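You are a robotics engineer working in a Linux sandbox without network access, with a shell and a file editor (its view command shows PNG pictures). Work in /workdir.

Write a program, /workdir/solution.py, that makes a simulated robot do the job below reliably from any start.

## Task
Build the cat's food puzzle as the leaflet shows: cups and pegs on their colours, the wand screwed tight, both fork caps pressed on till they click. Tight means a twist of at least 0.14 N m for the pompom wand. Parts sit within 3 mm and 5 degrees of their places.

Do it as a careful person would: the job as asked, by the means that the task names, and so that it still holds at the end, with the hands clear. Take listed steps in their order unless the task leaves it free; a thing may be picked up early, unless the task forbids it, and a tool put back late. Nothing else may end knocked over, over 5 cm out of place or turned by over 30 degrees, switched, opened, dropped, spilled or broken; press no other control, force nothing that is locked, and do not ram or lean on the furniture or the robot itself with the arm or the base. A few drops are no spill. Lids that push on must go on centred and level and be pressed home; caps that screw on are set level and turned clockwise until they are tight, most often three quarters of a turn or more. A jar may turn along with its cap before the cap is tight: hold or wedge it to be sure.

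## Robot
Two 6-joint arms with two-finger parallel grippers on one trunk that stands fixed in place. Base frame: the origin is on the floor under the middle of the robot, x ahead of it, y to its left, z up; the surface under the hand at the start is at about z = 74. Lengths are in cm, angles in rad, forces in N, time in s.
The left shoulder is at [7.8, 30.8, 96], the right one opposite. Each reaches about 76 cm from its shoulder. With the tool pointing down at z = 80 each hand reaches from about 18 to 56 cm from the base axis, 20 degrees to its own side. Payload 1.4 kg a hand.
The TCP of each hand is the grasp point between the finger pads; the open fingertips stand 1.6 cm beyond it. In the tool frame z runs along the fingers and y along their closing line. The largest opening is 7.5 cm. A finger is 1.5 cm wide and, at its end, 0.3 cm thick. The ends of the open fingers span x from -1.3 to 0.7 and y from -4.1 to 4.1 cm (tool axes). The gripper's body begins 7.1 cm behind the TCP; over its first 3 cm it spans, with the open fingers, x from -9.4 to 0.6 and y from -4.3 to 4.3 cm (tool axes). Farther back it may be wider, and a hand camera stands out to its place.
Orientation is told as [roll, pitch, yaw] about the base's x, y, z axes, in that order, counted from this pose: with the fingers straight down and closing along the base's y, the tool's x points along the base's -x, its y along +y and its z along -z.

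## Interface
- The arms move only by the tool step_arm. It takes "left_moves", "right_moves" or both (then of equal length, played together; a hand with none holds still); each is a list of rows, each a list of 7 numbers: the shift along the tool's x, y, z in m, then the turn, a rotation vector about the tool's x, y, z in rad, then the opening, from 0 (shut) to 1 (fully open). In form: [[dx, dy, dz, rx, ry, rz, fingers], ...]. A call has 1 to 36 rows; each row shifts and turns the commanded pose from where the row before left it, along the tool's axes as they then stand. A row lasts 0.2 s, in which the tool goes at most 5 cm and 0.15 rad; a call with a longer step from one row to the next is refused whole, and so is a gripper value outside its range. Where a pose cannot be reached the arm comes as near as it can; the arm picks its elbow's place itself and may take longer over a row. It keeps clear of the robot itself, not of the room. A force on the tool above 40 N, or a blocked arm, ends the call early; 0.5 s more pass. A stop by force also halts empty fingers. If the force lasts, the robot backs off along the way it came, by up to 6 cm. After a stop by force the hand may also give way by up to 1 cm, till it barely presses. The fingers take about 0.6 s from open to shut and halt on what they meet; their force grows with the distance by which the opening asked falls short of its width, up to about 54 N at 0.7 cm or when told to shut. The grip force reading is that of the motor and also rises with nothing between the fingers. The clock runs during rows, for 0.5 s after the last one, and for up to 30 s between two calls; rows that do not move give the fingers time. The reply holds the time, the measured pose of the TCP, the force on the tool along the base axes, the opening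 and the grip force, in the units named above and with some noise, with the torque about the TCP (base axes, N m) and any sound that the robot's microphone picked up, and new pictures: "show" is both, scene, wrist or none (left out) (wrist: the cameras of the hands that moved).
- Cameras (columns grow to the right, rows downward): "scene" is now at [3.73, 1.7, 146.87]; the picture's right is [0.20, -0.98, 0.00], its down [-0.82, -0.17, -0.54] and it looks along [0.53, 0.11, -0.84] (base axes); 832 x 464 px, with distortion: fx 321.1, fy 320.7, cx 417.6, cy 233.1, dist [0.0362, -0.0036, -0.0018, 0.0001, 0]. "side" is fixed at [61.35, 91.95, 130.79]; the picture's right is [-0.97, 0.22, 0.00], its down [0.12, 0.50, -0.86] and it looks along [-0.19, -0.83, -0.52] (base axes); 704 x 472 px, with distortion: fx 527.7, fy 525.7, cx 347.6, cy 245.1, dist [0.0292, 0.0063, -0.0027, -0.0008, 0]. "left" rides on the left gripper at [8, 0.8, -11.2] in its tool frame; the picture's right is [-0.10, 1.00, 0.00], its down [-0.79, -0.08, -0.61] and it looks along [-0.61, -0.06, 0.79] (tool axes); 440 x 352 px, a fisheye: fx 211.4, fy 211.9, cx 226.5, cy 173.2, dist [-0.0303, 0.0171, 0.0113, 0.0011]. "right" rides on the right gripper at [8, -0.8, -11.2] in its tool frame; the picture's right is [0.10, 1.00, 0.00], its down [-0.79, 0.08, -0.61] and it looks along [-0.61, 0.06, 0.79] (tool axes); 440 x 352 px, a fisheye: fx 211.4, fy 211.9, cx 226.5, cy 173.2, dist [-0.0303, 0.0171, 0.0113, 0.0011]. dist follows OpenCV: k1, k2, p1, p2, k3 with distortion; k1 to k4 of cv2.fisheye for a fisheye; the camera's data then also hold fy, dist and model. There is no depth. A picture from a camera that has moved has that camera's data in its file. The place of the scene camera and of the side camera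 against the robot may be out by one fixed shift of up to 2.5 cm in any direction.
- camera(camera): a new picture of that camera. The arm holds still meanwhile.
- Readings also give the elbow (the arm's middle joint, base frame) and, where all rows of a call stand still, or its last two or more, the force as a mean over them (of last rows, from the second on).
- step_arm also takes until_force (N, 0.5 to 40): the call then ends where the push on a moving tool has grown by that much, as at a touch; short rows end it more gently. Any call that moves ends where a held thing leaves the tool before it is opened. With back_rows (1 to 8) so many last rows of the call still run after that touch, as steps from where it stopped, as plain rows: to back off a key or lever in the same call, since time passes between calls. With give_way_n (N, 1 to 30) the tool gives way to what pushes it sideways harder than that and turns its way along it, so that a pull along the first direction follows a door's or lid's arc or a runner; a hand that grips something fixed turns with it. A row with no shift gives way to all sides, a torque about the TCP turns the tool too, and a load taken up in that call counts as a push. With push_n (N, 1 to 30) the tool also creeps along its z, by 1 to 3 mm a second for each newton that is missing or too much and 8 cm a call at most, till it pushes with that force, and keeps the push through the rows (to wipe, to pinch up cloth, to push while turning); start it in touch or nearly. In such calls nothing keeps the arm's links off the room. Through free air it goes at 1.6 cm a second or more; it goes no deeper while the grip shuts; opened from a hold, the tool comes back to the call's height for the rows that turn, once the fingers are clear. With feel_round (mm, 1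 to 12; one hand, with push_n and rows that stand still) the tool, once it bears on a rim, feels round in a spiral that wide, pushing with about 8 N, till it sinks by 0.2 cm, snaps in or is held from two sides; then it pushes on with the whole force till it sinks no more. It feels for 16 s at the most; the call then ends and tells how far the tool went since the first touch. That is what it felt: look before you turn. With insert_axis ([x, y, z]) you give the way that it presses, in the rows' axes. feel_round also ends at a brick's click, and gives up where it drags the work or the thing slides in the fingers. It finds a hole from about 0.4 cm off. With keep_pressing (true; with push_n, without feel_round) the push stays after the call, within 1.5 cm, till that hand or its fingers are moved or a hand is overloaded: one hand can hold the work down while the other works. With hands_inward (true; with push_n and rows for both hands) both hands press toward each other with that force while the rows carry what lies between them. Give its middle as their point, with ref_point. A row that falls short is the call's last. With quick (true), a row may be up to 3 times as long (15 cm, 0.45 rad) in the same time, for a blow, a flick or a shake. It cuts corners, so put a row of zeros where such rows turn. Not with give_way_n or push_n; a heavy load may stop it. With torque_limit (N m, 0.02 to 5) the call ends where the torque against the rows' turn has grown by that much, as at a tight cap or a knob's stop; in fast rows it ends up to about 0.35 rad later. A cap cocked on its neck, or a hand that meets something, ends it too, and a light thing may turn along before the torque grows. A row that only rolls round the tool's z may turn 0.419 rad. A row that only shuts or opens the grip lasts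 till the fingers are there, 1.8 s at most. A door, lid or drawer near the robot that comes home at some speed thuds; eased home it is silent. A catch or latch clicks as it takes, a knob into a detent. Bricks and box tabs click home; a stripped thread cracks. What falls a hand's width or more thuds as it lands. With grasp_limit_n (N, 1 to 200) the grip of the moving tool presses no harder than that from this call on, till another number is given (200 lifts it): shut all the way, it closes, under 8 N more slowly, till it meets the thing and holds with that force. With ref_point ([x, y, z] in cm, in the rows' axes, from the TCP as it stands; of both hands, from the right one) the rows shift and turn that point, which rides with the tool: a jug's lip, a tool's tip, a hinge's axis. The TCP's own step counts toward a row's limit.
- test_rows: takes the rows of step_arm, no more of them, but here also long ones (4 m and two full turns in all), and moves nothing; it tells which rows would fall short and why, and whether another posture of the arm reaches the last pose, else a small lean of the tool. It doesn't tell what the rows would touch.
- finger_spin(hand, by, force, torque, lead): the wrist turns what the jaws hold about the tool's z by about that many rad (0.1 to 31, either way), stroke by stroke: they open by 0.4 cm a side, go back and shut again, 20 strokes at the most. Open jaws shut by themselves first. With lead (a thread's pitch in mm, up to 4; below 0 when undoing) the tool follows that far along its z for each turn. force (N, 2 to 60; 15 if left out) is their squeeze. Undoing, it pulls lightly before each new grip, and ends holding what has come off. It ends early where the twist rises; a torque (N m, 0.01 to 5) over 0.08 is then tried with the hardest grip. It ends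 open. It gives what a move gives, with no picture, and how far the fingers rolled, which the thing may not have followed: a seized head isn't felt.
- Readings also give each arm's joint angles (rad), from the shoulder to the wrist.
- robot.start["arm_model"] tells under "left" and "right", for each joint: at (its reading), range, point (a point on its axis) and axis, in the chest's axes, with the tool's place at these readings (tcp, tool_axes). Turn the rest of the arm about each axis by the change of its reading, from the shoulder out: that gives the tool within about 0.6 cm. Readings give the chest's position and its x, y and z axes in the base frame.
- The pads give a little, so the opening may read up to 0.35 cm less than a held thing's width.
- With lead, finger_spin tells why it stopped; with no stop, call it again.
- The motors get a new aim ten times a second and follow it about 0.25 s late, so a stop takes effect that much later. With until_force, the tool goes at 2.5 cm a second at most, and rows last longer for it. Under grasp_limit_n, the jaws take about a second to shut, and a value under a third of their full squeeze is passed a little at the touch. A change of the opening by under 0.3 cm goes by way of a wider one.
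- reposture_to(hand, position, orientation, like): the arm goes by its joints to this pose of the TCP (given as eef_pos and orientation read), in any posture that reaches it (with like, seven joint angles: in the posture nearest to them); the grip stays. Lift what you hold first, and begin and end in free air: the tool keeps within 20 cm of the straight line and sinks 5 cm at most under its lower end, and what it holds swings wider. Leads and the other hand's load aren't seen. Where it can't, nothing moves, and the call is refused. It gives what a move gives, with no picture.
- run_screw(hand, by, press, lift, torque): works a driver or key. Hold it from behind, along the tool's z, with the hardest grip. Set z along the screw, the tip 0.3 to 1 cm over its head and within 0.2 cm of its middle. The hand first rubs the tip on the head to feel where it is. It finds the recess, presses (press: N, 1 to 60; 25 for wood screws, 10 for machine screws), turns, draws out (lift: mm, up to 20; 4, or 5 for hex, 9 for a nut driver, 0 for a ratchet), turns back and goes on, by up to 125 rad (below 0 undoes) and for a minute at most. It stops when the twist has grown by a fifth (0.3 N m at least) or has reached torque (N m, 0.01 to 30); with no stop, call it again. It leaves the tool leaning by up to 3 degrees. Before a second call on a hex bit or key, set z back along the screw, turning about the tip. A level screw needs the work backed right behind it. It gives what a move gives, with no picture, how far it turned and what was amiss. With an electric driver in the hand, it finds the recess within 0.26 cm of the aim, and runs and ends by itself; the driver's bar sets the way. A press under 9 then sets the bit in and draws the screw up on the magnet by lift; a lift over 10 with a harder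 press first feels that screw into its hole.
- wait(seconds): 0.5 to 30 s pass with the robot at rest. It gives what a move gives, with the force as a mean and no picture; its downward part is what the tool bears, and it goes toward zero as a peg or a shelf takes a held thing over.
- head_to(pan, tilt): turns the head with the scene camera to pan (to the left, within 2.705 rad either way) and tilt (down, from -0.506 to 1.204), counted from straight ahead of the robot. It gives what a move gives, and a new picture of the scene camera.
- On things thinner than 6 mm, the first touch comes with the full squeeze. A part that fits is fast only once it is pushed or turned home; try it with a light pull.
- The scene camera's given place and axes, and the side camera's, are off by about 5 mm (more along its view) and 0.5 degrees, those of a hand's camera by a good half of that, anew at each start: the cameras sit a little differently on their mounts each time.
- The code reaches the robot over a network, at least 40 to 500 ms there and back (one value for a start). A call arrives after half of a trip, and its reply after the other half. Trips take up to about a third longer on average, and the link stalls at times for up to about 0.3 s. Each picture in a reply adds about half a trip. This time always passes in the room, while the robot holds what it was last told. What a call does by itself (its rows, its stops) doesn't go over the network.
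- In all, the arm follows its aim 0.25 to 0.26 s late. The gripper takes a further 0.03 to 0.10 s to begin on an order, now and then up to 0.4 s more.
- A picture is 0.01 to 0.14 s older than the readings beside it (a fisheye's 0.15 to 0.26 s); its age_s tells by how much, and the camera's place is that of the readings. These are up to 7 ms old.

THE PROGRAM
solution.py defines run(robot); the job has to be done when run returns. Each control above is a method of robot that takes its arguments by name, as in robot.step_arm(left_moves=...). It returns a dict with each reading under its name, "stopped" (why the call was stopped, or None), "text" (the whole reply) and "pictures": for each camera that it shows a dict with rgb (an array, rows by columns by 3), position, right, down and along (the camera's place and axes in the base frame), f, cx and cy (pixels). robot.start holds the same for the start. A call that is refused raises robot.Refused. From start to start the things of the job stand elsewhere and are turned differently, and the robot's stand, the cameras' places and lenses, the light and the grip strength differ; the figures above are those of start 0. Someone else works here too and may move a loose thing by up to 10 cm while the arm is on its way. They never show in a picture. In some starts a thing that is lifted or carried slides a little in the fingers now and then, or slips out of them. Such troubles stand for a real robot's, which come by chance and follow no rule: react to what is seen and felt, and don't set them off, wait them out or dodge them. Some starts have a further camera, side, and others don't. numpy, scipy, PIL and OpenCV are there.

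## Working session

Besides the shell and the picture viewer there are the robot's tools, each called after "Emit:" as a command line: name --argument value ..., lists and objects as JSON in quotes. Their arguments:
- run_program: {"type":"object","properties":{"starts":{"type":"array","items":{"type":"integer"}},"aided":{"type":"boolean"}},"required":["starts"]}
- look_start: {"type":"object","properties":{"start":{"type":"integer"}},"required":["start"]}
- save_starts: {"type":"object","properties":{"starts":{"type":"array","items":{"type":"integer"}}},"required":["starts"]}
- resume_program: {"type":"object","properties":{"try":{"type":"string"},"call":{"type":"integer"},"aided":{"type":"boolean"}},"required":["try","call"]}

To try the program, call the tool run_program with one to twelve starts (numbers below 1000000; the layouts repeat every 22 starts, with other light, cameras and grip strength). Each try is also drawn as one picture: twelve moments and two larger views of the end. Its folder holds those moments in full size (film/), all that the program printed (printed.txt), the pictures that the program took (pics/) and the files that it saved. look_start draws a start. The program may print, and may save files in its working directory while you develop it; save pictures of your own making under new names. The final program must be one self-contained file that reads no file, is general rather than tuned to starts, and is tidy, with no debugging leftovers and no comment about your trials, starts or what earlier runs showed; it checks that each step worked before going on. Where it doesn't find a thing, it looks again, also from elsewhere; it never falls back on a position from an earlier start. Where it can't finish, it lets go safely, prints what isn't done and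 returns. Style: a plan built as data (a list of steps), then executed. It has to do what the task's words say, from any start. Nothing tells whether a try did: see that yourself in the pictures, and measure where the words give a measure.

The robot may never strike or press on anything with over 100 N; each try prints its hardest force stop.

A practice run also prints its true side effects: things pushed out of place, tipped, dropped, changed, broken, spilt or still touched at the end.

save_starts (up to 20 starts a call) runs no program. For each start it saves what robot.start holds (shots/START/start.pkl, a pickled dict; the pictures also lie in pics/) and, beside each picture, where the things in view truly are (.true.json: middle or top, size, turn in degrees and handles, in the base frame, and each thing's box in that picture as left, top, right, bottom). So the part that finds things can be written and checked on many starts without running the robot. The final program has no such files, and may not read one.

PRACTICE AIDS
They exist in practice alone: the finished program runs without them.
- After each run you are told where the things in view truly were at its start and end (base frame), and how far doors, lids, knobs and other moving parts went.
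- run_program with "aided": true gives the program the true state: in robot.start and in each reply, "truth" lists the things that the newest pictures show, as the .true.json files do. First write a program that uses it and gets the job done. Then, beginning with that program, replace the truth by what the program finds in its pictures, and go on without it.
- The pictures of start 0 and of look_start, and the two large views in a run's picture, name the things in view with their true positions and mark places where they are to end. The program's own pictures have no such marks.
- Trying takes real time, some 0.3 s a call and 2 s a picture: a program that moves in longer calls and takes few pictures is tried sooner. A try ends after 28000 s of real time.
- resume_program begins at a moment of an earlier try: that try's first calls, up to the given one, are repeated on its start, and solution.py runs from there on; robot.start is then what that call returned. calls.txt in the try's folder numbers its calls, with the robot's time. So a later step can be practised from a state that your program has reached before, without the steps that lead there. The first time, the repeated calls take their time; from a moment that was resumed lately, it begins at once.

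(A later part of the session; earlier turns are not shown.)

```bash
cd /workdir && cat src/g_arm.py
```

```text
# ----------------------------------------------------------------------------- arms

JOINT_PLAY = np.array([0.12, 0.05, 0.05, 0.06, 0.08, 0.08]) * DEG
STIFFNESS = np.array([200, 300, 200, 20, 15, 15]) * 100.0
SQUEEZE = {"cup": 28, "lid": 30, "drum": 35, "wand": 42}
FULL_SQUEEZE = 200


class Trouble(Exception):
    """A move did not go as it should."""


class Changed(Trouble):
    """Things are not as they were when the move was planned, but it is known how they are."""


def line_of(A, B, shift, turn):
    """Poses from A, which is left out, to B, in steps no longer than these."""
    twist = between(A, B)
    n = max(1, math.ceil(norm(twist[3:]) / shift), math.ceil(norm(twist[:3]) / turn))
    return [nudged(A, twist * (i + 1) / n) for i in range(n)]


def gripped(tool, T, across):
    """The pose that a part takes as the fingers shut on it: its direction across comes into their line, its middle between them."""
    tcp, closing, d = tool[:3, 3], tool[:3, 1], T[:3, :3] @ across
    pivot = tcp - d * ((tcp - T[:3, 3]) @ d)
    return shifted(turned(T, aligning(d, closing), pivot), closing * ((tcp - pivot) @ closing))


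class Arm:
    """One arm with its gripper and camera. Its methods take and give true poses; aim and told are in the robot's own terms.

    held is the part in the fingers, grip its pose in the tool's frame and across its direction from pad to pad; watched tells
    that the other hand's camera is on it. The arm is adrift while its aim is known only roughly."""

    def __init__(self, robot, world, side):
        self.robot, self.world, self.side = robot, world, side
        self.heard, self.bias, self.trail, self.adrift, self.partner = "", np.zeros(6), np.zeros(6), False, None
        self.note(robot.start)
        self.aim, self.opening = self.told, self.width
        self.held, self.grip, self.across, self.watched = None, None, None, False
        self.camera = pose(rot(rotvec((inv(self.told) @ View(self.picture).given)[:3, :3])), LENS + (0, 0.8 * SIDE[side], 0))
        self.parking = pose(tool_axes(45 * DEG * SIDE[side]), (22, 50 * SIDE[side], 99))

    def note(self, reply):
        self.reply, self.picture = reply, (reply.get("pictures") or {}).get(self.side)
        self.told = pose(Rotation.from_euler("xyz", reply[self.side + "_orientation"]).as_matrix() @ DOWN, reply[self.side + "_eef_pos"])
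        self.q = np.delete(reply[self.side + "_joint angles"], 2)
        self.width = reply[self.side + "_grip_width"]
        self.force = np.array(reply.get(self.side + "_mean force", reply[self.side + "_force"]))
        self.torque = np.array(reply[self.side + "_wrist_torque"])
        self.heard += str(reply.get("heard") or "")

    def mount(self, x=None):
        return nudged(self.camera, self.world.errors(self.side, x)[10:])

    def tool(self, x=None):
        """Where the tool is, by the readings."""
        return forward(self.side, sagged(self.q, self.world.errors(self.side, x)))[0] @ inv(forward(self.side, self.q)[0]) @ self.told

    def where(self):
        """Where the tool is, by the readings and the last picture."""
        return nudged(self.tool(), self.bias)

    def load(self):
        return self.where() @ self.grip

    def target(self):
        """Where the tool is told to be."""
        return forward(self.side, sagged(joints(self.side, self.aim)[0], self.world.errors(self.side)))[0]

    def lag(self):
        return (self.target() - self.tool())[:3, 3]

    def order(self, T):
        q = true = joints(self.side, T)[0]
        for _ in range(3):
            q = q + true - sagged(q, self.world.errors(self.side))
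        return forward(self.side, np.clip(q, JOINT_RANGE[:, 0] + (0, 0, FOREARM_BEND, 0, 0, 0), JOINT_RANGE[:, 1]))[0]

    def room(self, T):
        return room(self.side, T, self.world.errors(self.side)[:6])

    def rows(self, aims):
        steps, fingers = [inv(a) @ b for a, b in zip(aims, aims[1:])], float(np.clip(self.opening / OPEN, 0, 1))
        return [[*(step[:3, 3] / 100).tolist(), *rotvec(step[:3, :3]).tolist(), fingers] for step in steps]

    def allowed(self, way):
        """Whether the robot itself finds a way clear."""
        aims = [self.aim] + [self.order(T) for T in way[::-1][::1 + len(way) // 36][::-1]]
        return "fall short" not in self.robot.test_rows(**{self.side + "_moves": self.rows(aims)})["text"]

    def move(self, *poses, opening=None, still=0, pace=3.5, look=False, **options):
        """Goes through the poses in straight lines, pace cm a row, then stands still. Returns whether it was stopped."""
        self.opening = self.opening if opening is None else opening
        start, aims = self.target(), [self.aim]
        for end in poses:
            for T in line_of(start, end, pace, pace / 30):
                aims += line_of(aims[-1], self.order(T), 4.8, 0.14)
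            start = end
        aims += [aims[-1]] * (still + 2 * look)
        rows, stopped = self.rows(aims), False
        for i in range(0, len(rows), 36):
            last = i + 36 >= len(rows)
            self.note(self.robot.step_arm(**{self.side + "_moves": rows[i:i + 36]}, show="wrist" if look and last else "none", **options))
            self.aim = aims[-1] if last else aims[i + 36]
            stopped = bool(self.reply["stopped"]) or "out of reach" in self.reply["text"]
            if stopped:
                self.aim, self.adrift = self.told, True
                break
        if self.held is not None and self.opening == 0 and self.width < 0.25:
            part, self.held = self.held, None
            self.world.lose(part, self.tool() @ self.grip, fell=True)
            raise Trouble(f"the {part.kind} slipped out of the fingers")
        return stopped

    def settle(self, T, within=0.07):
        """Brings the tool, or the part that it holds, to a pose by the readings: soft joints stop a little short of their aim.

        Returns how far off it ends."""
        frame = np.eye(4) if self.held is None else self.grip
        for _ in range(5):
            miss = between(self.where() @ frame, T)
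            if norm(miss[3:5]) < within and abs(miss[5]) < 0.15 and norm(miss[:3]) < 1.0 * DEG:
                break
            aim = nudged(self.target() @ frame, miss * (1.0 if norm(miss[3:]) > 0.5 else 0.85))
            if norm((aim - T)[:3, 3]) > 1.2 + self.adrift or self.move(aim @ inv(frame), pace=0.8):
                break
        self.trail = between(self.where(), self.target())
        return norm((self.where() @ frame - T)[:3, 3])

    def aim_to_push(self, T, force, point):
        """The aim that makes the tool push with a force at a point while it is held at the pose T: the joints give like springs."""
        q = joints(self.side, T)[0]
        torques = slopes(lambda q: forward(self.side, q)[0], q).T @ np.r_[np.cross(point - T[:3, 3], force), force]
        return nudged(forward(self.side, q + torques / STIFFNESS)[0], self.trail)

    def bear(self, *stages, **options):
        """Leads the held part through stages, each a pose of it, the force that it is to push with there and the point that pushes."""
        aims = [self.aim_to_push(T @ inv(self.grip), force, point) for T, force, point in stages]
        if self.move(*aims, **{"pace": 0.45, **options}):
            raise Trouble(f"the hand with the {self.held.kind} was stopped")

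    def ease(self):
        """Takes the strain off the arm, without moving the tool."""
        self.move(nudged(self.tool(), 0.15 * between(self.tool(), self.target())), pace=1.0)

    def resync(self):
        """In free air, sets the robot's aim anew."""
        self.aim = self.told
        if clearance(self.balls(self.target()), self.obstacles()) < 0.7:
            return
        try:
            self.note(self.robot.reposture_to(hand=self.side, position=self.aim[:3, 3].tolist(), like=list(self.reply[self.side + "_joint angles"]),
                                              orientation=Rotation.from_matrix(self.aim[:3, :3] @ DOWN).as_euler("xyz").tolist()))
            self.adrift = False
        except self.robot.Refused:
            pass

    def body(self):
        return whole_arm(self.side, self.where(), self.width)

    def show_load(self):
        if self.held is not None:
            self.held.put(self.load())

    def look(self, base=None, search=False):
        """The hand camera's picture at this place, with its pose fitted to the board and the holder, and the tool's pose by it.

        A base that is named must show where it is thought to be, or near by."""
        if self.picture is None:
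            self.move(look=True)
        world, view, self.picture = self.world, View(self.picture), None
        J = slopes(lambda q: forward(self.side, q)[0] @ self.camera, self.q) * JOINT_PLAY
        bent = 1 + max(0.0, norm(self.force) - 3)
        wobble = J @ J.T + np.diag([5e-4 * bent] * 3 + [0.03 * bent] * 3) ** 2
        ahead = apply(self.tool(), (-3, 0, 4))
        anchors = sorted(world.bases, key=lambda t: (t is not base, t.shape.distance(apply(inv(t.T), ahead))))
        self.bias, view.hands, findings = np.zeros(6), gripper(self.tool(), self.width) + self.partner.body(), []
        self.show_load()
        self.partner.show_load()
        for play, slack in ((1, 0.02), (6, 0.15), (6, 0.8), (6, 2.5))[:2 if base is None else 4]:
            findings.append(world.weigh(view, lambda x: self.tool(x) @ self.mount(x), wobble * play**2, anchors, search or play > 1, slack))
            if findings[-1].share > 0.6 or findings[0].shown < 25:
                break
        best = max(enumerate(findings), key=lambda entry: entry[1].share - 0.06 * entry[0])[1]
        if not world.adopt(view, best) and base is not None and best.shown >= 25:
            raise Trouble(f"the {base.kind} is not where it was")
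        view.good, view.tool = best.good, view.T @ inv(self.mount())
        self.bias, view.hands = between(self.tool(), view.tool), gripper(view.tool, self.width) + self.partner.body()
        self.show_load()
        return view

    def both_views(self, base, search=False):
        """The hand's own picture, and the other hand's if that one watches."""
        if not self.watched:
            return [self.look(base, search)]
        side_view = self.partner.look(base, search)
        base = base or self.world.board
        local = inv(base.T) @ side_view.T
        own = self.look(search=search)
        side_view.T, side_view.hands = base.T @ local, gripper(side_view.tool, self.partner.width) + self.body()
        return [own, side_view]

    def look_at_fingers(self):
        """Learns from the open fingers how the camera sits on the hand."""
        view, tool = View(self.picture), self.tool()
        view.hands = gripper(tool, self.width, vague=False)
        world, wobble = self.world, np.diag([2e-4] * 3 + [0.01] * 3) ** 2
        world.adopt(view, world.weigh(view, lambda x: tool @ self.mount(x), wobble, view.hands[:2], True))

    def look_at_load(self, views):
        """Measures how the held part sits in the fingers. It may have slid between the pads."""
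        part, tool, things, found = self.held, views[0].tool, self.world.things(), []
        R, tcp, rolls = tool[:3, :3], tool[:3, 3], part.kind == "wand"
        expected = tool @ self.grip if rolls else gripped(tool, tool @ self.grip, self.across)
        for slid, shift, turn in ((False, 0.08 * len(views), 0.03), (True, 0.5, 0.2)):
            part.T, firm = expected, turn / 2 if rolls else 0.006
            spread = block_diag(R * (firm, turn, firm), R * (shift, 0.04, shift))
            twist = spread @ seek([outline(view, part, things) for view in views], tcp, spread, 1500 if slid else 200)[0]
            part.T = shifted(turned(part.T, twist[:3], tcp), twist[3:])
            spread = pivoted(spread, part.T[:3, 3] - tcp)
            if part.kind == "drum":
                spread = np.c_[spread, np.r_[0.1 * part.T[:3, 0], 0, 0, 0]]
            fit(views, part, things, spread, (3, 2.5, 2))
            good, shown = support(views, part, things)
            found.append((good - 0.3 * shown - slid * (4 + 0.12 * shown / len(views) ** 2), part.T))
        part.T = max(found, key=lambda entry: entry[0])[1]
        self.grip = inv(tool) @ part.T

    def balls(self, T, loaded=True, spread=0.0):
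        balls = [placed(hand_balls(self.side, round(max(self.opening, self.width + spread), 1)), T), arm_balls(self.side, T)]
        if loaded and self.held is not None:
            corners = self.held.shape.corners[::1 + len(self.held.shape.corners) // 50]
            balls.append(np.c_[apply(T @ self.grip, corners), np.full(len(corners), 0.3)])
        return np.vstack(balls)

    def obstacles(self):
        return self.world.obstacles(without=[self.held])

    def way_up(self, T, level):
        """Poses from T up to a level: straight up while the arm can, then from the shoulder."""
        way = [T]
        while T[2, 3] < level - 0.1 and len(way) < 30:
            above = raised(T, min(2.0, level - T[2, 3]))
            T = above if self.room(above) > min(0.2, self.room(T)) else forward(self.side, joints(self.side, T)[0] - (0, 0.035, 0, 0, 0, 0))[0]
            way.append(T)
        return way

    def rise(self, h, **options):
        return self.move(*self.way_up(self.target(), self.target()[2, 3] + h)[1:], **{"pace": 1.0, **options})

    def gap_to(self, body, way):
        return min(clearance(self.balls(T), body, 4.0, 0) for T in way)

    def ways_to(self, T, body):
        """Ways up, across and down to a pose that are clear of all things and of the other arm's body, low and roomy ones first."""
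        start, things, cramped = self.target(), self.obstacles(), []
        allowance = max(0.0, 1.0 - self.gap_to(body, [start, T]))
        for swing, level in itertools.product((0, 0.35) if body else (0,), min(start[2, 3], T[2, 3]) + np.arange(0, 31, 3)):
            up, down = self.way_up(start, level), self.way_up(T, level)
            a, b = joints(self.side, up[-1])[0], joints(self.side, down[-1])[0]
            a_out, b_out = (np.r_[min(q[0], max(a[0], b[0]) - swing), q[1:]] if swing else q for q in (a, b))
            across = [forward(self.side, q)[0] for p, r in ((a, a_out), (a_out, b_out), (b_out, b))
                      for q in np.linspace(p, r, 1 + int(abs(r - p).max() / 0.035))[1:]] or [down[-1]]
            way = up[1:] + across[1::2][:-1] + down[::-1]
            gap = min(clearance(self.balls(P), things) for P in across)
            if body and gap > 0.5:
                gap = min(gap, self.gap_to(body, way) + allowance + 1.3)
            if gap > 2.2:
                yield way
            elif gap > 0.5:
                cramped.append((gap, way))
        yield from (way for _, way in sorted(cramped, key=lambda entry: -entry[0]))

    def travel(self, T, **options):
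        """Goes to a pose. If the other arm is in the way, it makes room, unless it holds something."""
        if self.adrift or norm(self.lag()) > 1.2:
            self.resync()
        stays = self.partner.held is not None or T is self.parking
        for way in itertools.islice(self.ways_to(T, self.partner.body() if stays else []), 4):
            if not stays and self.gap_to(self.partner.body(), way + [raised(T, -5)]) < 2:
                self.partner.park()
            if self.gap_to(self.partner.body() + [TRUNK], way) > 2.5 or self.allowed(way):
                self.bias = np.zeros(6)
                if self.move(*way, **options):
                    raise Trouble("the arm was stopped on its way")
                return self.show_load()
        raise Trouble("there is no clear way for the arm")

    def park(self, first=True):
        """Takes an empty hand out of the way. If the other is in its way, that one goes first."""
        self.partner.watched = False
        if self.held is None and norm((self.tool() - self.parking)[:3, 3]) > 6:
            try:
                self.travel(self.parking)
            except Trouble:
                if not first:
                    raise
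                self.partner.park(False)
                self.travel(self.parking)

    def viewpoints(self, points, along, body=()):
        """Poses from which the camera sees the points past all things and the other arm's body, best along a direction, with their costs."""
        middle, here = np.mean(points, 0), self.target()
        poses = at(*middle) @ watching_poses()
        if self.opening == WATCHING and in_sight(apply(inv(here), [middle]))[0]:
            poses = np.r_[[here], poses]
        poses = poses[self.room(poses) > 1.2]
        hand, things = hand_balls(self.side, WATCHING), self.obstacles() + list(body)
        few = np.r_[hand[::40], hand[-12::2]]
        rough = np.dstack([few[:, :3] @ poses[:, :3, :3].transpose(0, 2, 1) + poses[:, None, :3, 3], np.tile(few[:, 3], (len(poses), 1))])
        poses = poses[gaps(rough.reshape(-1, 4), things, floor=TABLE + 3).reshape(len(poses), -1).min(1) > 1.5] if len(poses) else poses
        eyes, screens = (poses @ (*LENS, 1))[:, :3], self.world.things(without=[self.partner.held]) + list(body)
        hidden = np.mean([cast(p, unit(eyes - p), screens, 0.2)[0] < np.linalg.norm(eyes - p, axis=1) for p in points], 0)
        stays = np.linalg.norm(poses - here, axis=(1, 2)) < 1e-6
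        costs = np.linalg.norm(eyes - middle, axis=1) + 30 * (1 - abs(unit(eyes - middle) @ along)) + 25 * hidden - 5 * stays
        costs += 4 * np.exp(-self.room(poses) / 3)
        for i in np.argsort(costs):
            if hidden[i] < 0.7 and clearance(np.r_[placed(hand, poses[i]), arm_balls(self.side, poses[i])], things) > 1.5:
                yield costs[i], poses[i]

    def ask_to_watch(self, T):
        """Has the other hand watch the held part at a pose from the side: the hand's own camera can't tell near from far."""
        tool, witness, corners = T @ inv(self.grip), self.partner, self.held.shape.corners
        points = apply(T, corners[np.random.default_rng(0).permutation(len(corners))[:10]])
        self.watched = False
        body = [t for lift in (-1, 5) for t in whole_arm(self.side, raised(tool, lift), self.width + LET_GO)]
        for _, place in itertools.islice(witness.viewpoints(points, unit(tool[:3, 1] * (1, 1, 0)), body), 3):
            with contextlib.suppress(Trouble):
                if norm(between(witness.target(), place)) > 0.01:
                    witness.travel(place, opening=WATCHING, look=True)
                self.watched = True
                return
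```

```bash
cd /workdir && cat src/j_main.py src/h_cell.py
```

```text
# ----------------------------------------------------------------------------- the plan


@dataclass(eq=False)
class Place:
    """Where a part belongs on the board, how deep it goes in there, and the ways it may come in."""
    kind: str
    local: np.ndarray
    depth: float
    ways: tuple = ((),)
    colour: str = None

    def seats(self, board):
        return [Seat(self.local, board, self.depth, via=way) for way in self.ways]

    def takes(self, part):
        return part.kind == self.kind and self.colour in (None, part.colour)


@dataclass
class Step:
    """One step of the leaflet, with the skill that fastens its parts and the steps that it builds on."""
    name: str
    fasten: object
    places: list
    needs: tuple = ()


PLAN = [
    Step("wand", screw_on, [Place("wand", at(*STUD, BOARD_TOP), 0.7, [WAND_WAY])]),
    Step("forks", press_in, [Place("fork", at(*p, SUNK), 1.2) for p in FORK_SLOTS[::-1]]),
    Step("drum", press_in, [Place("drum", at(*np.mean(FORK_SLOTS, 0), SUNK + 5.95), 1.9)], ("forks",)),
    Step("caps", clip_on, [Place("cap", at(*p, SUNK + 7.4 - CAP_SINKS), CAP_SINKS, [hook.poses(CAP_SINKS) for hook in cap_hooks(outward)])
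                           for p, outward in zip(FORK_SLOTS, (-1, 1))], ("drum",)),
    Step("pegs", press_in, [Place(kind, at(*p, SUNK), 1.2)
                            for kind, colour in (("short peg", "green"), ("tall peg", "orange")) for p in PEG_HOLES[colour]]),
    Step("fences", press_in, [Place("fence", at(*p, SUNK), 1.2) for p in FENCE_SLOTS]),
    Step("cups", press_in, [Place("cup", at(*p, SUNK), 1.2, colour=colour) for colour, p in CUP_WELLS.items()]),
    Step("lids", press_in, [Place("lid", at(*p, SUNK + 2.3), 0.7) for p in CUP_WELLS.values()], ("cups",)),
]


def open_places(world, step):
    return [place for place in step.places if all(part.fitted is not place for part in world.parts)]


def bring_board_near(cell):
    """Draws the empty board to where the arms can work on it, if it doesn't lie there."""
    world = cell.world
    jobs = [(place.kind, place.seats(world.board)) for step in PLAN for place in step.places
            if place.kind in ("wand", "fork", "drum", "cap", "fence")]
    for _ in range(3):
        drag = best_drag(world, jobs)
        if drag is None:
            break
        try:
            drag_board(cell, *drag)
        except Trouble as trouble:
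            recover(cell, trouble)


def cramped_first(world, places):
    """The places in the order to fill them: first those that would be hard to get at once the others are filled."""
    def cramp(place):
        others = [Thing(p.kind, SHAPES[p.kind], "wood", world.board.T @ p.local) for p in places if p is not place]
        grasps, things = GRASPS[place.kind], [t for t in world.obstacles() if t.carrier is not None or t not in world.parts] + others
        return min(Choice(world, side, place.kind, seat, grasps, things).best([g.cost for g in grasps])[0]
                   for side in SIDE for seat in place.seats(world.board))

    return sorted(places, key=lambda place: -max(2.0, cramp(place))) if len(places) > 1 else places


def next_carry(cell, places):
    """Chooses a place, a part for it and the first leg of its way there."""
    world, options = cell.world, [(np.inf, None, None, None)]
    planners = ((3.0, functools.partial(route, carries=(1,))), (6.5, route), (11.0, route_by_hand_over))
    for place in cramped_first(world, places):
        pairs = [(part, seat) for part in world.parts if place.takes(part) and not part.fitted and part.T is not None
                 for seat in place.seats(world.board) if is_free(world, seat, part)]
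        for enough, planner in planners:
            for part, seat in pairs:
                cost, legs = planner(world, part, seat, cell.shunned)
                if legs:
                    options.append((cost, place, part, legs[0]))
            if min(cost for cost, *_ in options) < enough:
                return min(options, key=lambda entry: entry[0])[1:]
    return min(options, key=lambda entry: entry[0])[1:]


def destination(world, arm, seats):
    """The best of the seats for the part as it sits in the fingers, and the part's turn in it; nothing if none will do."""
    part, grasp, options = arm.held, Grasp(inv(arm.grip), arm.width, LET_GO), [(np.inf, None)]
    for seat in seats:
        choice = Choice(world, arm.side, part.kind, seat, [grasp], world.obstacles(without=[part]))
        cost, _, s = choice.best()
        options.append((cost + seat.cost, (seat, inv(seat.T) @ choice.variants[s])))
    return min(options, key=lambda entry: entry[0])[1]


def put_down(world, arm, seats):
    """Brings the held part to the best of the seats. In a place of the plan, it is fastened."""
    part, (seat, turn) = arm.held, destination(world, arm, seats)
    place, skill = next(((place, step.fasten) for step in PLAN for place in step.places
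                         if place.takes(part) and np.array_equal(place.local, seat.local)), (None, press_in if seat.depth else set_down))
    skill(arm, seat, turn)
    let_go(world, arm, seat, turn)
    part.fitted = place


def recover(cell, trouble, wanted=()):
    """Draws the hands back and takes stock."""
    print("trouble:", trouble)
    if not isinstance(trouble, Changed):
        try:
            for arm in cell.arms.values():
                if clearance(arm.balls(arm.tool()), arm.obstacles()) < 1.0:
                    arm.rise(4)
            if not cell.loaded_arm():
                cell.review(wanted)
        except Trouble as more:
            print("trouble:", more)


def empty_hands(cell, wanted):
    """Puts down whatever a hand still holds, at last just anyhow."""
    for attempt in range(6):
        world, arm = cell.world, cell.loaded_arm()
        if arm is None:
            break
        try:
            seats = [seat for seat in resting_places(world, arm.held) if attempt < 2 or not seat.depth]
            if attempt < 4 and destination(world, arm, seats):
                put_down(world, arm, seats)
            else:
                shed(world, arm)
            cell.review(wanted)
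        except Trouble as trouble:
            recover(cell, trouble, wanted)


def carry(cell, part, leg, seats):
    """Picks a part up and brings it to one of the seats, minding how it slides in the fingers on the way."""
    world, arm, handed = cell.world, cell.arms[leg.side], leg.handed
    pick(cell, part, leg)
    for _ in range(5):
        with contextlib.suppress(Changed):
            if not handed and not destination(world, arm, seats):
                spares = resting_places(world, part)
                handed = not destination(world, arm, spares)
                seats = spares
            if handed:
                seats, arm, handed = [hand_over(world, arm, seats)], arm.partner, False
            else:
                return put_down(world, arm, seats)


def carry_out(cell, step):
    """Brings the step's parts to their places, one carry after the other."""
    world, mishaps, wanted = cell.world, 0, {place.kind for place in step.places}
    for _ in range(4 + 5 * len(step.places)):
        empty_hands(cell, wanted)
        places = open_places(world, step)
        if not places or mishaps > 7 or cell.loaded_arm():
            break
        place, part, leg = next_carry(cell, places)
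        try:
            if leg is None:
                mishaps += 3
                raise Trouble(f"no way to get at a part for the {step.name}")
            carry(cell, part, leg, place.seats(world.board) if leg.seat.local is place.local else [leg.seat])
            if part.fitted:
                mishaps, cell.shunned = 0, []
        except Trouble as trouble:
            mishaps += 1
            if cell.loaded_arm():
                cell.shunned.append((leg.side, leg.grasp))
            recover(cell, trouble, wanted)
    empty_hands(cell, wanted)


def build(cell):
    """Takes the steps in their order, looks the work over, and makes good what is amiss."""
    for _ in range(2):
        for step in PLAN:
            if not any(open_places(cell.world, other) for other in PLAN if other.name in step.needs):
                carry_out(cell, step)
        with contextlib.suppress(Trouble):
            cell.inspect()
        if all(part.fitted for part in cell.world.parts):
            break
        cell.shunned = []
        recover(cell, Trouble("not every part is in its place"), KINDS)


def run(robot):
    cell = Cell(robot)
    try:
        cell.survey()
        bring_board_near(cell)
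        build(cell)
        cell.park()
    except (Trouble, robot.Refused) as trouble:
        print("giving up:", trouble)
    missing = [step.name for step in PLAN if open_places(cell.world, step)]
    print("not done: " + ", ".join(missing) if missing else "the puzzle is built")
# ----------------------------------------------------------------------------- looking round

KIT = ([("wand", "fork")] + [("fork", "fork")] * 2 + [("fence", "teal")] * 3 + [("tall peg", "orange")] * 3 + [("drum", "purple")]
       + [("cup", colour) for colour in CUP_WELLS] + [("lid", "white")] * 3 + [("cap", "black")] * 2 + [("short peg", "green")] * 2)
HEAD_POSES = [(0.15, 0.95), (0.5, 0.85), (-0.25, 0.85)]
SURE = 0.5


def still_there(world, views, part):
    """Whether pictures show a part in its place. One of wood hardly shows against the board."""
    if support(views, part, world.things())[1] < 15:
        return True
    score, T = best_pose(views, part, world.things(), [part.T], np.diag([0.03] * 3 + [0.12] * 3), 300)
    return score > (0.15 if part.colour == "fork" else 0.3)


class Cell:
    """The robot with its two arms and what it knows of the table."""

    def __init__(self, robot):
        self.robot, self.world = robot, World()
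        self.arms = {side: Arm(robot, self.world, side) for side in SIDE}
        self.arms["left"].partner, self.arms["right"].partner = self.arms["right"], self.arms["left"]
        self.shunned = []
        for kind, colour in KIT:
            part = Thing(kind, SHAPES[kind], colour)
            if kind in HOLDER_PLACES:
                part.carrier, part.local = self.world.holder, HOLDER_PLACES[kind][sum(p.kind == kind for p in self.world.parts)]
            self.world.parts.append(part)

    def loaded_arm(self):
        return next((arm for arm in self.arms.values() if arm.held is not None), None)

    def park(self):
        for arm in sorted(self.arms.values(), key=lambda arm: abs(arm.tool()[1, 3])):
            arm.park()

    def anchor(self, view, base):
        """Fits a head picture's pose to the board and the holder. Returns whether this one shows where it is thought to be."""
        world, wobble = self.world, np.diag([1e-3] * 3 + [0.05] * 3) ** 2
        return world.adopt(view, world.weigh(view, lambda x: nudged(view.given, world.errors("head", x)), wobble,
                                             sorted(world.bases, key=lambda t: t is not base), True))

    def head_view(self, pan, tilt):
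        """A head picture with its pose. A base that doesn't show in its place is looked for anew."""
        world, view = self.world, View(self.robot.head_to(pan=pan, tilt=tilt)["pictures"]["scene"])
        view.hands = [t for arm in self.arms.values() for t in arm.body()]
        for base in (world.board, world.holder):
            if base.T is None or not self.anchor(view, base):
                score, T = find_base(view, base, world.parts)
                if score > 0.3:
                    world.loosen(base, 1.5, 0.05, T)
                    self.anchor(view, base)
        return view

    def survey(self):
        """Finds everything on the table, and learns the errors of arms and cameras."""
        world = self.world
        for arm in self.arms.values():
            arm.move(*arm.way_up(arm.target(), 98)[1:], opening=OPEN, still=1)
        self.park()
        for pan, tilt in HEAD_POSES:
            view = self.head_view(pan, tilt)
            if len(world.bases) == 2:
                break
        else:
            raise Trouble("the board or the holder is not to be seen")
        world.leaflet.T = find_leaflet(view, world.leaflet, world.things())[1]
        for arm in self.arms.values():
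            self.calibrate(arm)
        view = self.head_view(*HEAD_POSES[0])
        world.leaflet.T = find_leaflet(view, world.leaflet, world.things())[1]
        self.find_missing(view, KINDS)

    def calibrate(self, arm):
        """Looks at the board from several postures, high above everything."""
        s, base, middle = SIDE[arm.side], arm_base(arm.side), self.world.board.middle
        ahead = math.atan2(*(middle - base)[1::-1])
        own = np.array([36, 38 * s, 0])
        for tilt, yaw, back in ((20, ahead - 0.7 * s, 14), (0, ahead, 14), (40, ahead, 9), (20, ahead + 0.7 * s, 14),
                                (15, math.atan2(*(middle - own)[1::-1]), norm((middle - own)[:2]))):
            T = pose(tool_axes(yaw, tilt * DEG), (middle[0] - back * math.cos(yaw), middle[1] - back * math.sin(yaw), 94))
            for _ in range(30):
                if arm.room(T) < 2:
                    T = shifted(T, unit(((30, 30 * s, 0) - T[:3, 3]) * (1, 1, 0)))
            arm.travel(T, look=True)
            arm.look_at_fingers()
            arm.look(self.world.board, search=True)
        arm.park()

    def close_view(self, point, base=None, along=UP):
        """A picture of a place from near by, best along a direction, taken by a free hand; nothing if none can see it."""
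        options = [(*option, arm) for arm in self.arms.values() if arm.held is None
                   for option in itertools.islice(arm.viewpoints([np.asarray(point, float)], along, arm.partner.body() if arm.partner.held else ()), 1)]
        if options:
            _, T, arm = min(options, key=lambda entry: entry[0])
            arm.partner.park()
            arm.travel(T, opening=WATCHING, look=True)
            return arm.look(base, search=True)

    def find_missing(self, view, wanted):
        """Looks for the parts whose place isn't known: in a head picture, then from near by, and for the wanted kinds all over the table."""
        world, unsure = self.world, []
        for part in [p for p in world.parts if p.T is None]:
            score, T = (0.0, None) if part in world.last_seen else find_standing(view, part, world.things())
            part.put(T if score > 0.2 else None)
            if score < SURE:
                unsure.append(part)
        for part in unsure:
            if part.T is not None:
                world.lose(part, part.T)
            if part.kind in wanted or part in world.last_seen and world.last_seen[part].vague:
                self.search(part, view, part.kind in wanted)

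    def search(self, part, view, everywhere):
        """Examines what looks like a lost part: in a head picture, round its last place, and then all over the table."""
        world, tried, best = self.world, [], (0.3, None)
        last = world.last_seen[part].middle if part in world.last_seen else None
        spots = [np.array([x, y]) for x in (28, 46, 64) for y in (-44, -24, -4, 16, 36, 56) if everywhere]
        spots.sort(key=lambda p: norm(p - ((50, 0) if last is None else last[:2])))
        views = (self.close_view((*spot[:2], TABLE + 2)) for spot in ([] if last is None else [last]) + spots)
        for view in itertools.chain([view], filter(None, views)):
            for strength, point in sightings(view, part, world.things(), last)[:2]:
                if strength > 0.07 and best[0] < SURE and all(norm(point - p) > 3.5 for p in tried):
                    tried.append(point)
                    best = max(best, self.examine(part, point), key=lambda entry: entry[0])
            if best[0] >= SURE or len(tried) > 7:
                break
        part.put(best[1])
        if part in world.last_seen:
            world.last_seen[part].vague = False

    def examine(self, part, point):
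        """Looks at a place from above and from the side for a part in any pose. Returns the best score and pose."""
        views, points, along = [], [], UP
        for within in (6.0, 4.0):
            view = self.close_view(point, along=along)
            seen = [] if view is None else sightings(view, part, self.world.things(), point, within + part.shape.radius / 2)
            if not seen or seen[0][0] < 0.04:
                break
            point, along = seen[0][1], unit(np.cross(UP, point - view.eye))
            views.append(view)
            points.append(point)
        return find_fallen(views, points, part, self.world.things()) if views else (0.0, None)

    def review(self, wanted=()):
        """Parks the arms and looks whether the loose parts are still in their places."""
        world = self.world
        self.park()
        view = self.head_view(*HEAD_POSES[0])
        for part in world.parts:
            if part.T is not None and part.carrier is None and all(part is not arm.held for arm in self.arms.values()):
                if len(outline(view, part, world.things()).points) > 12:
                    if best_pose([view], part, world.things(), [part.T], level_freedom(0.5, 0.03), 200)[0] < 0.2:
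                        world.lose(part, part.T)
        self.find_missing(view, wanted)

    def inspect(self):
        """Looks at the board from all round. A part that doesn't show in its place is examined, and looked for if it has left it."""
        world, board = self.world, self.world.board
        corners = [(-9, -6), (-8, 5), (9, 6), (10, -5)]
        views = [self.close_view(apply(board.T, (u, v, BOARD_TOP + 3)), board, unit(board.T[:3, :3] @ (u, 2 * v, 16))) for u, v in corners]
        for part in [p for p in world.parts if p.fitted and p.kind in FEET]:
            near = sorted(filter(None, views), key=lambda view: -len(outline(view, part, world.things()).points))[:2]
            if not still_there(world, near, part):
                closer = [self.close_view(part.middle, board, along) for along in (UP, board.T[:3, 0], board.T[:3, 1])]
                if not still_there(world, list(filter(None, closer)), part):
                    world.lose(part, part.T)
```

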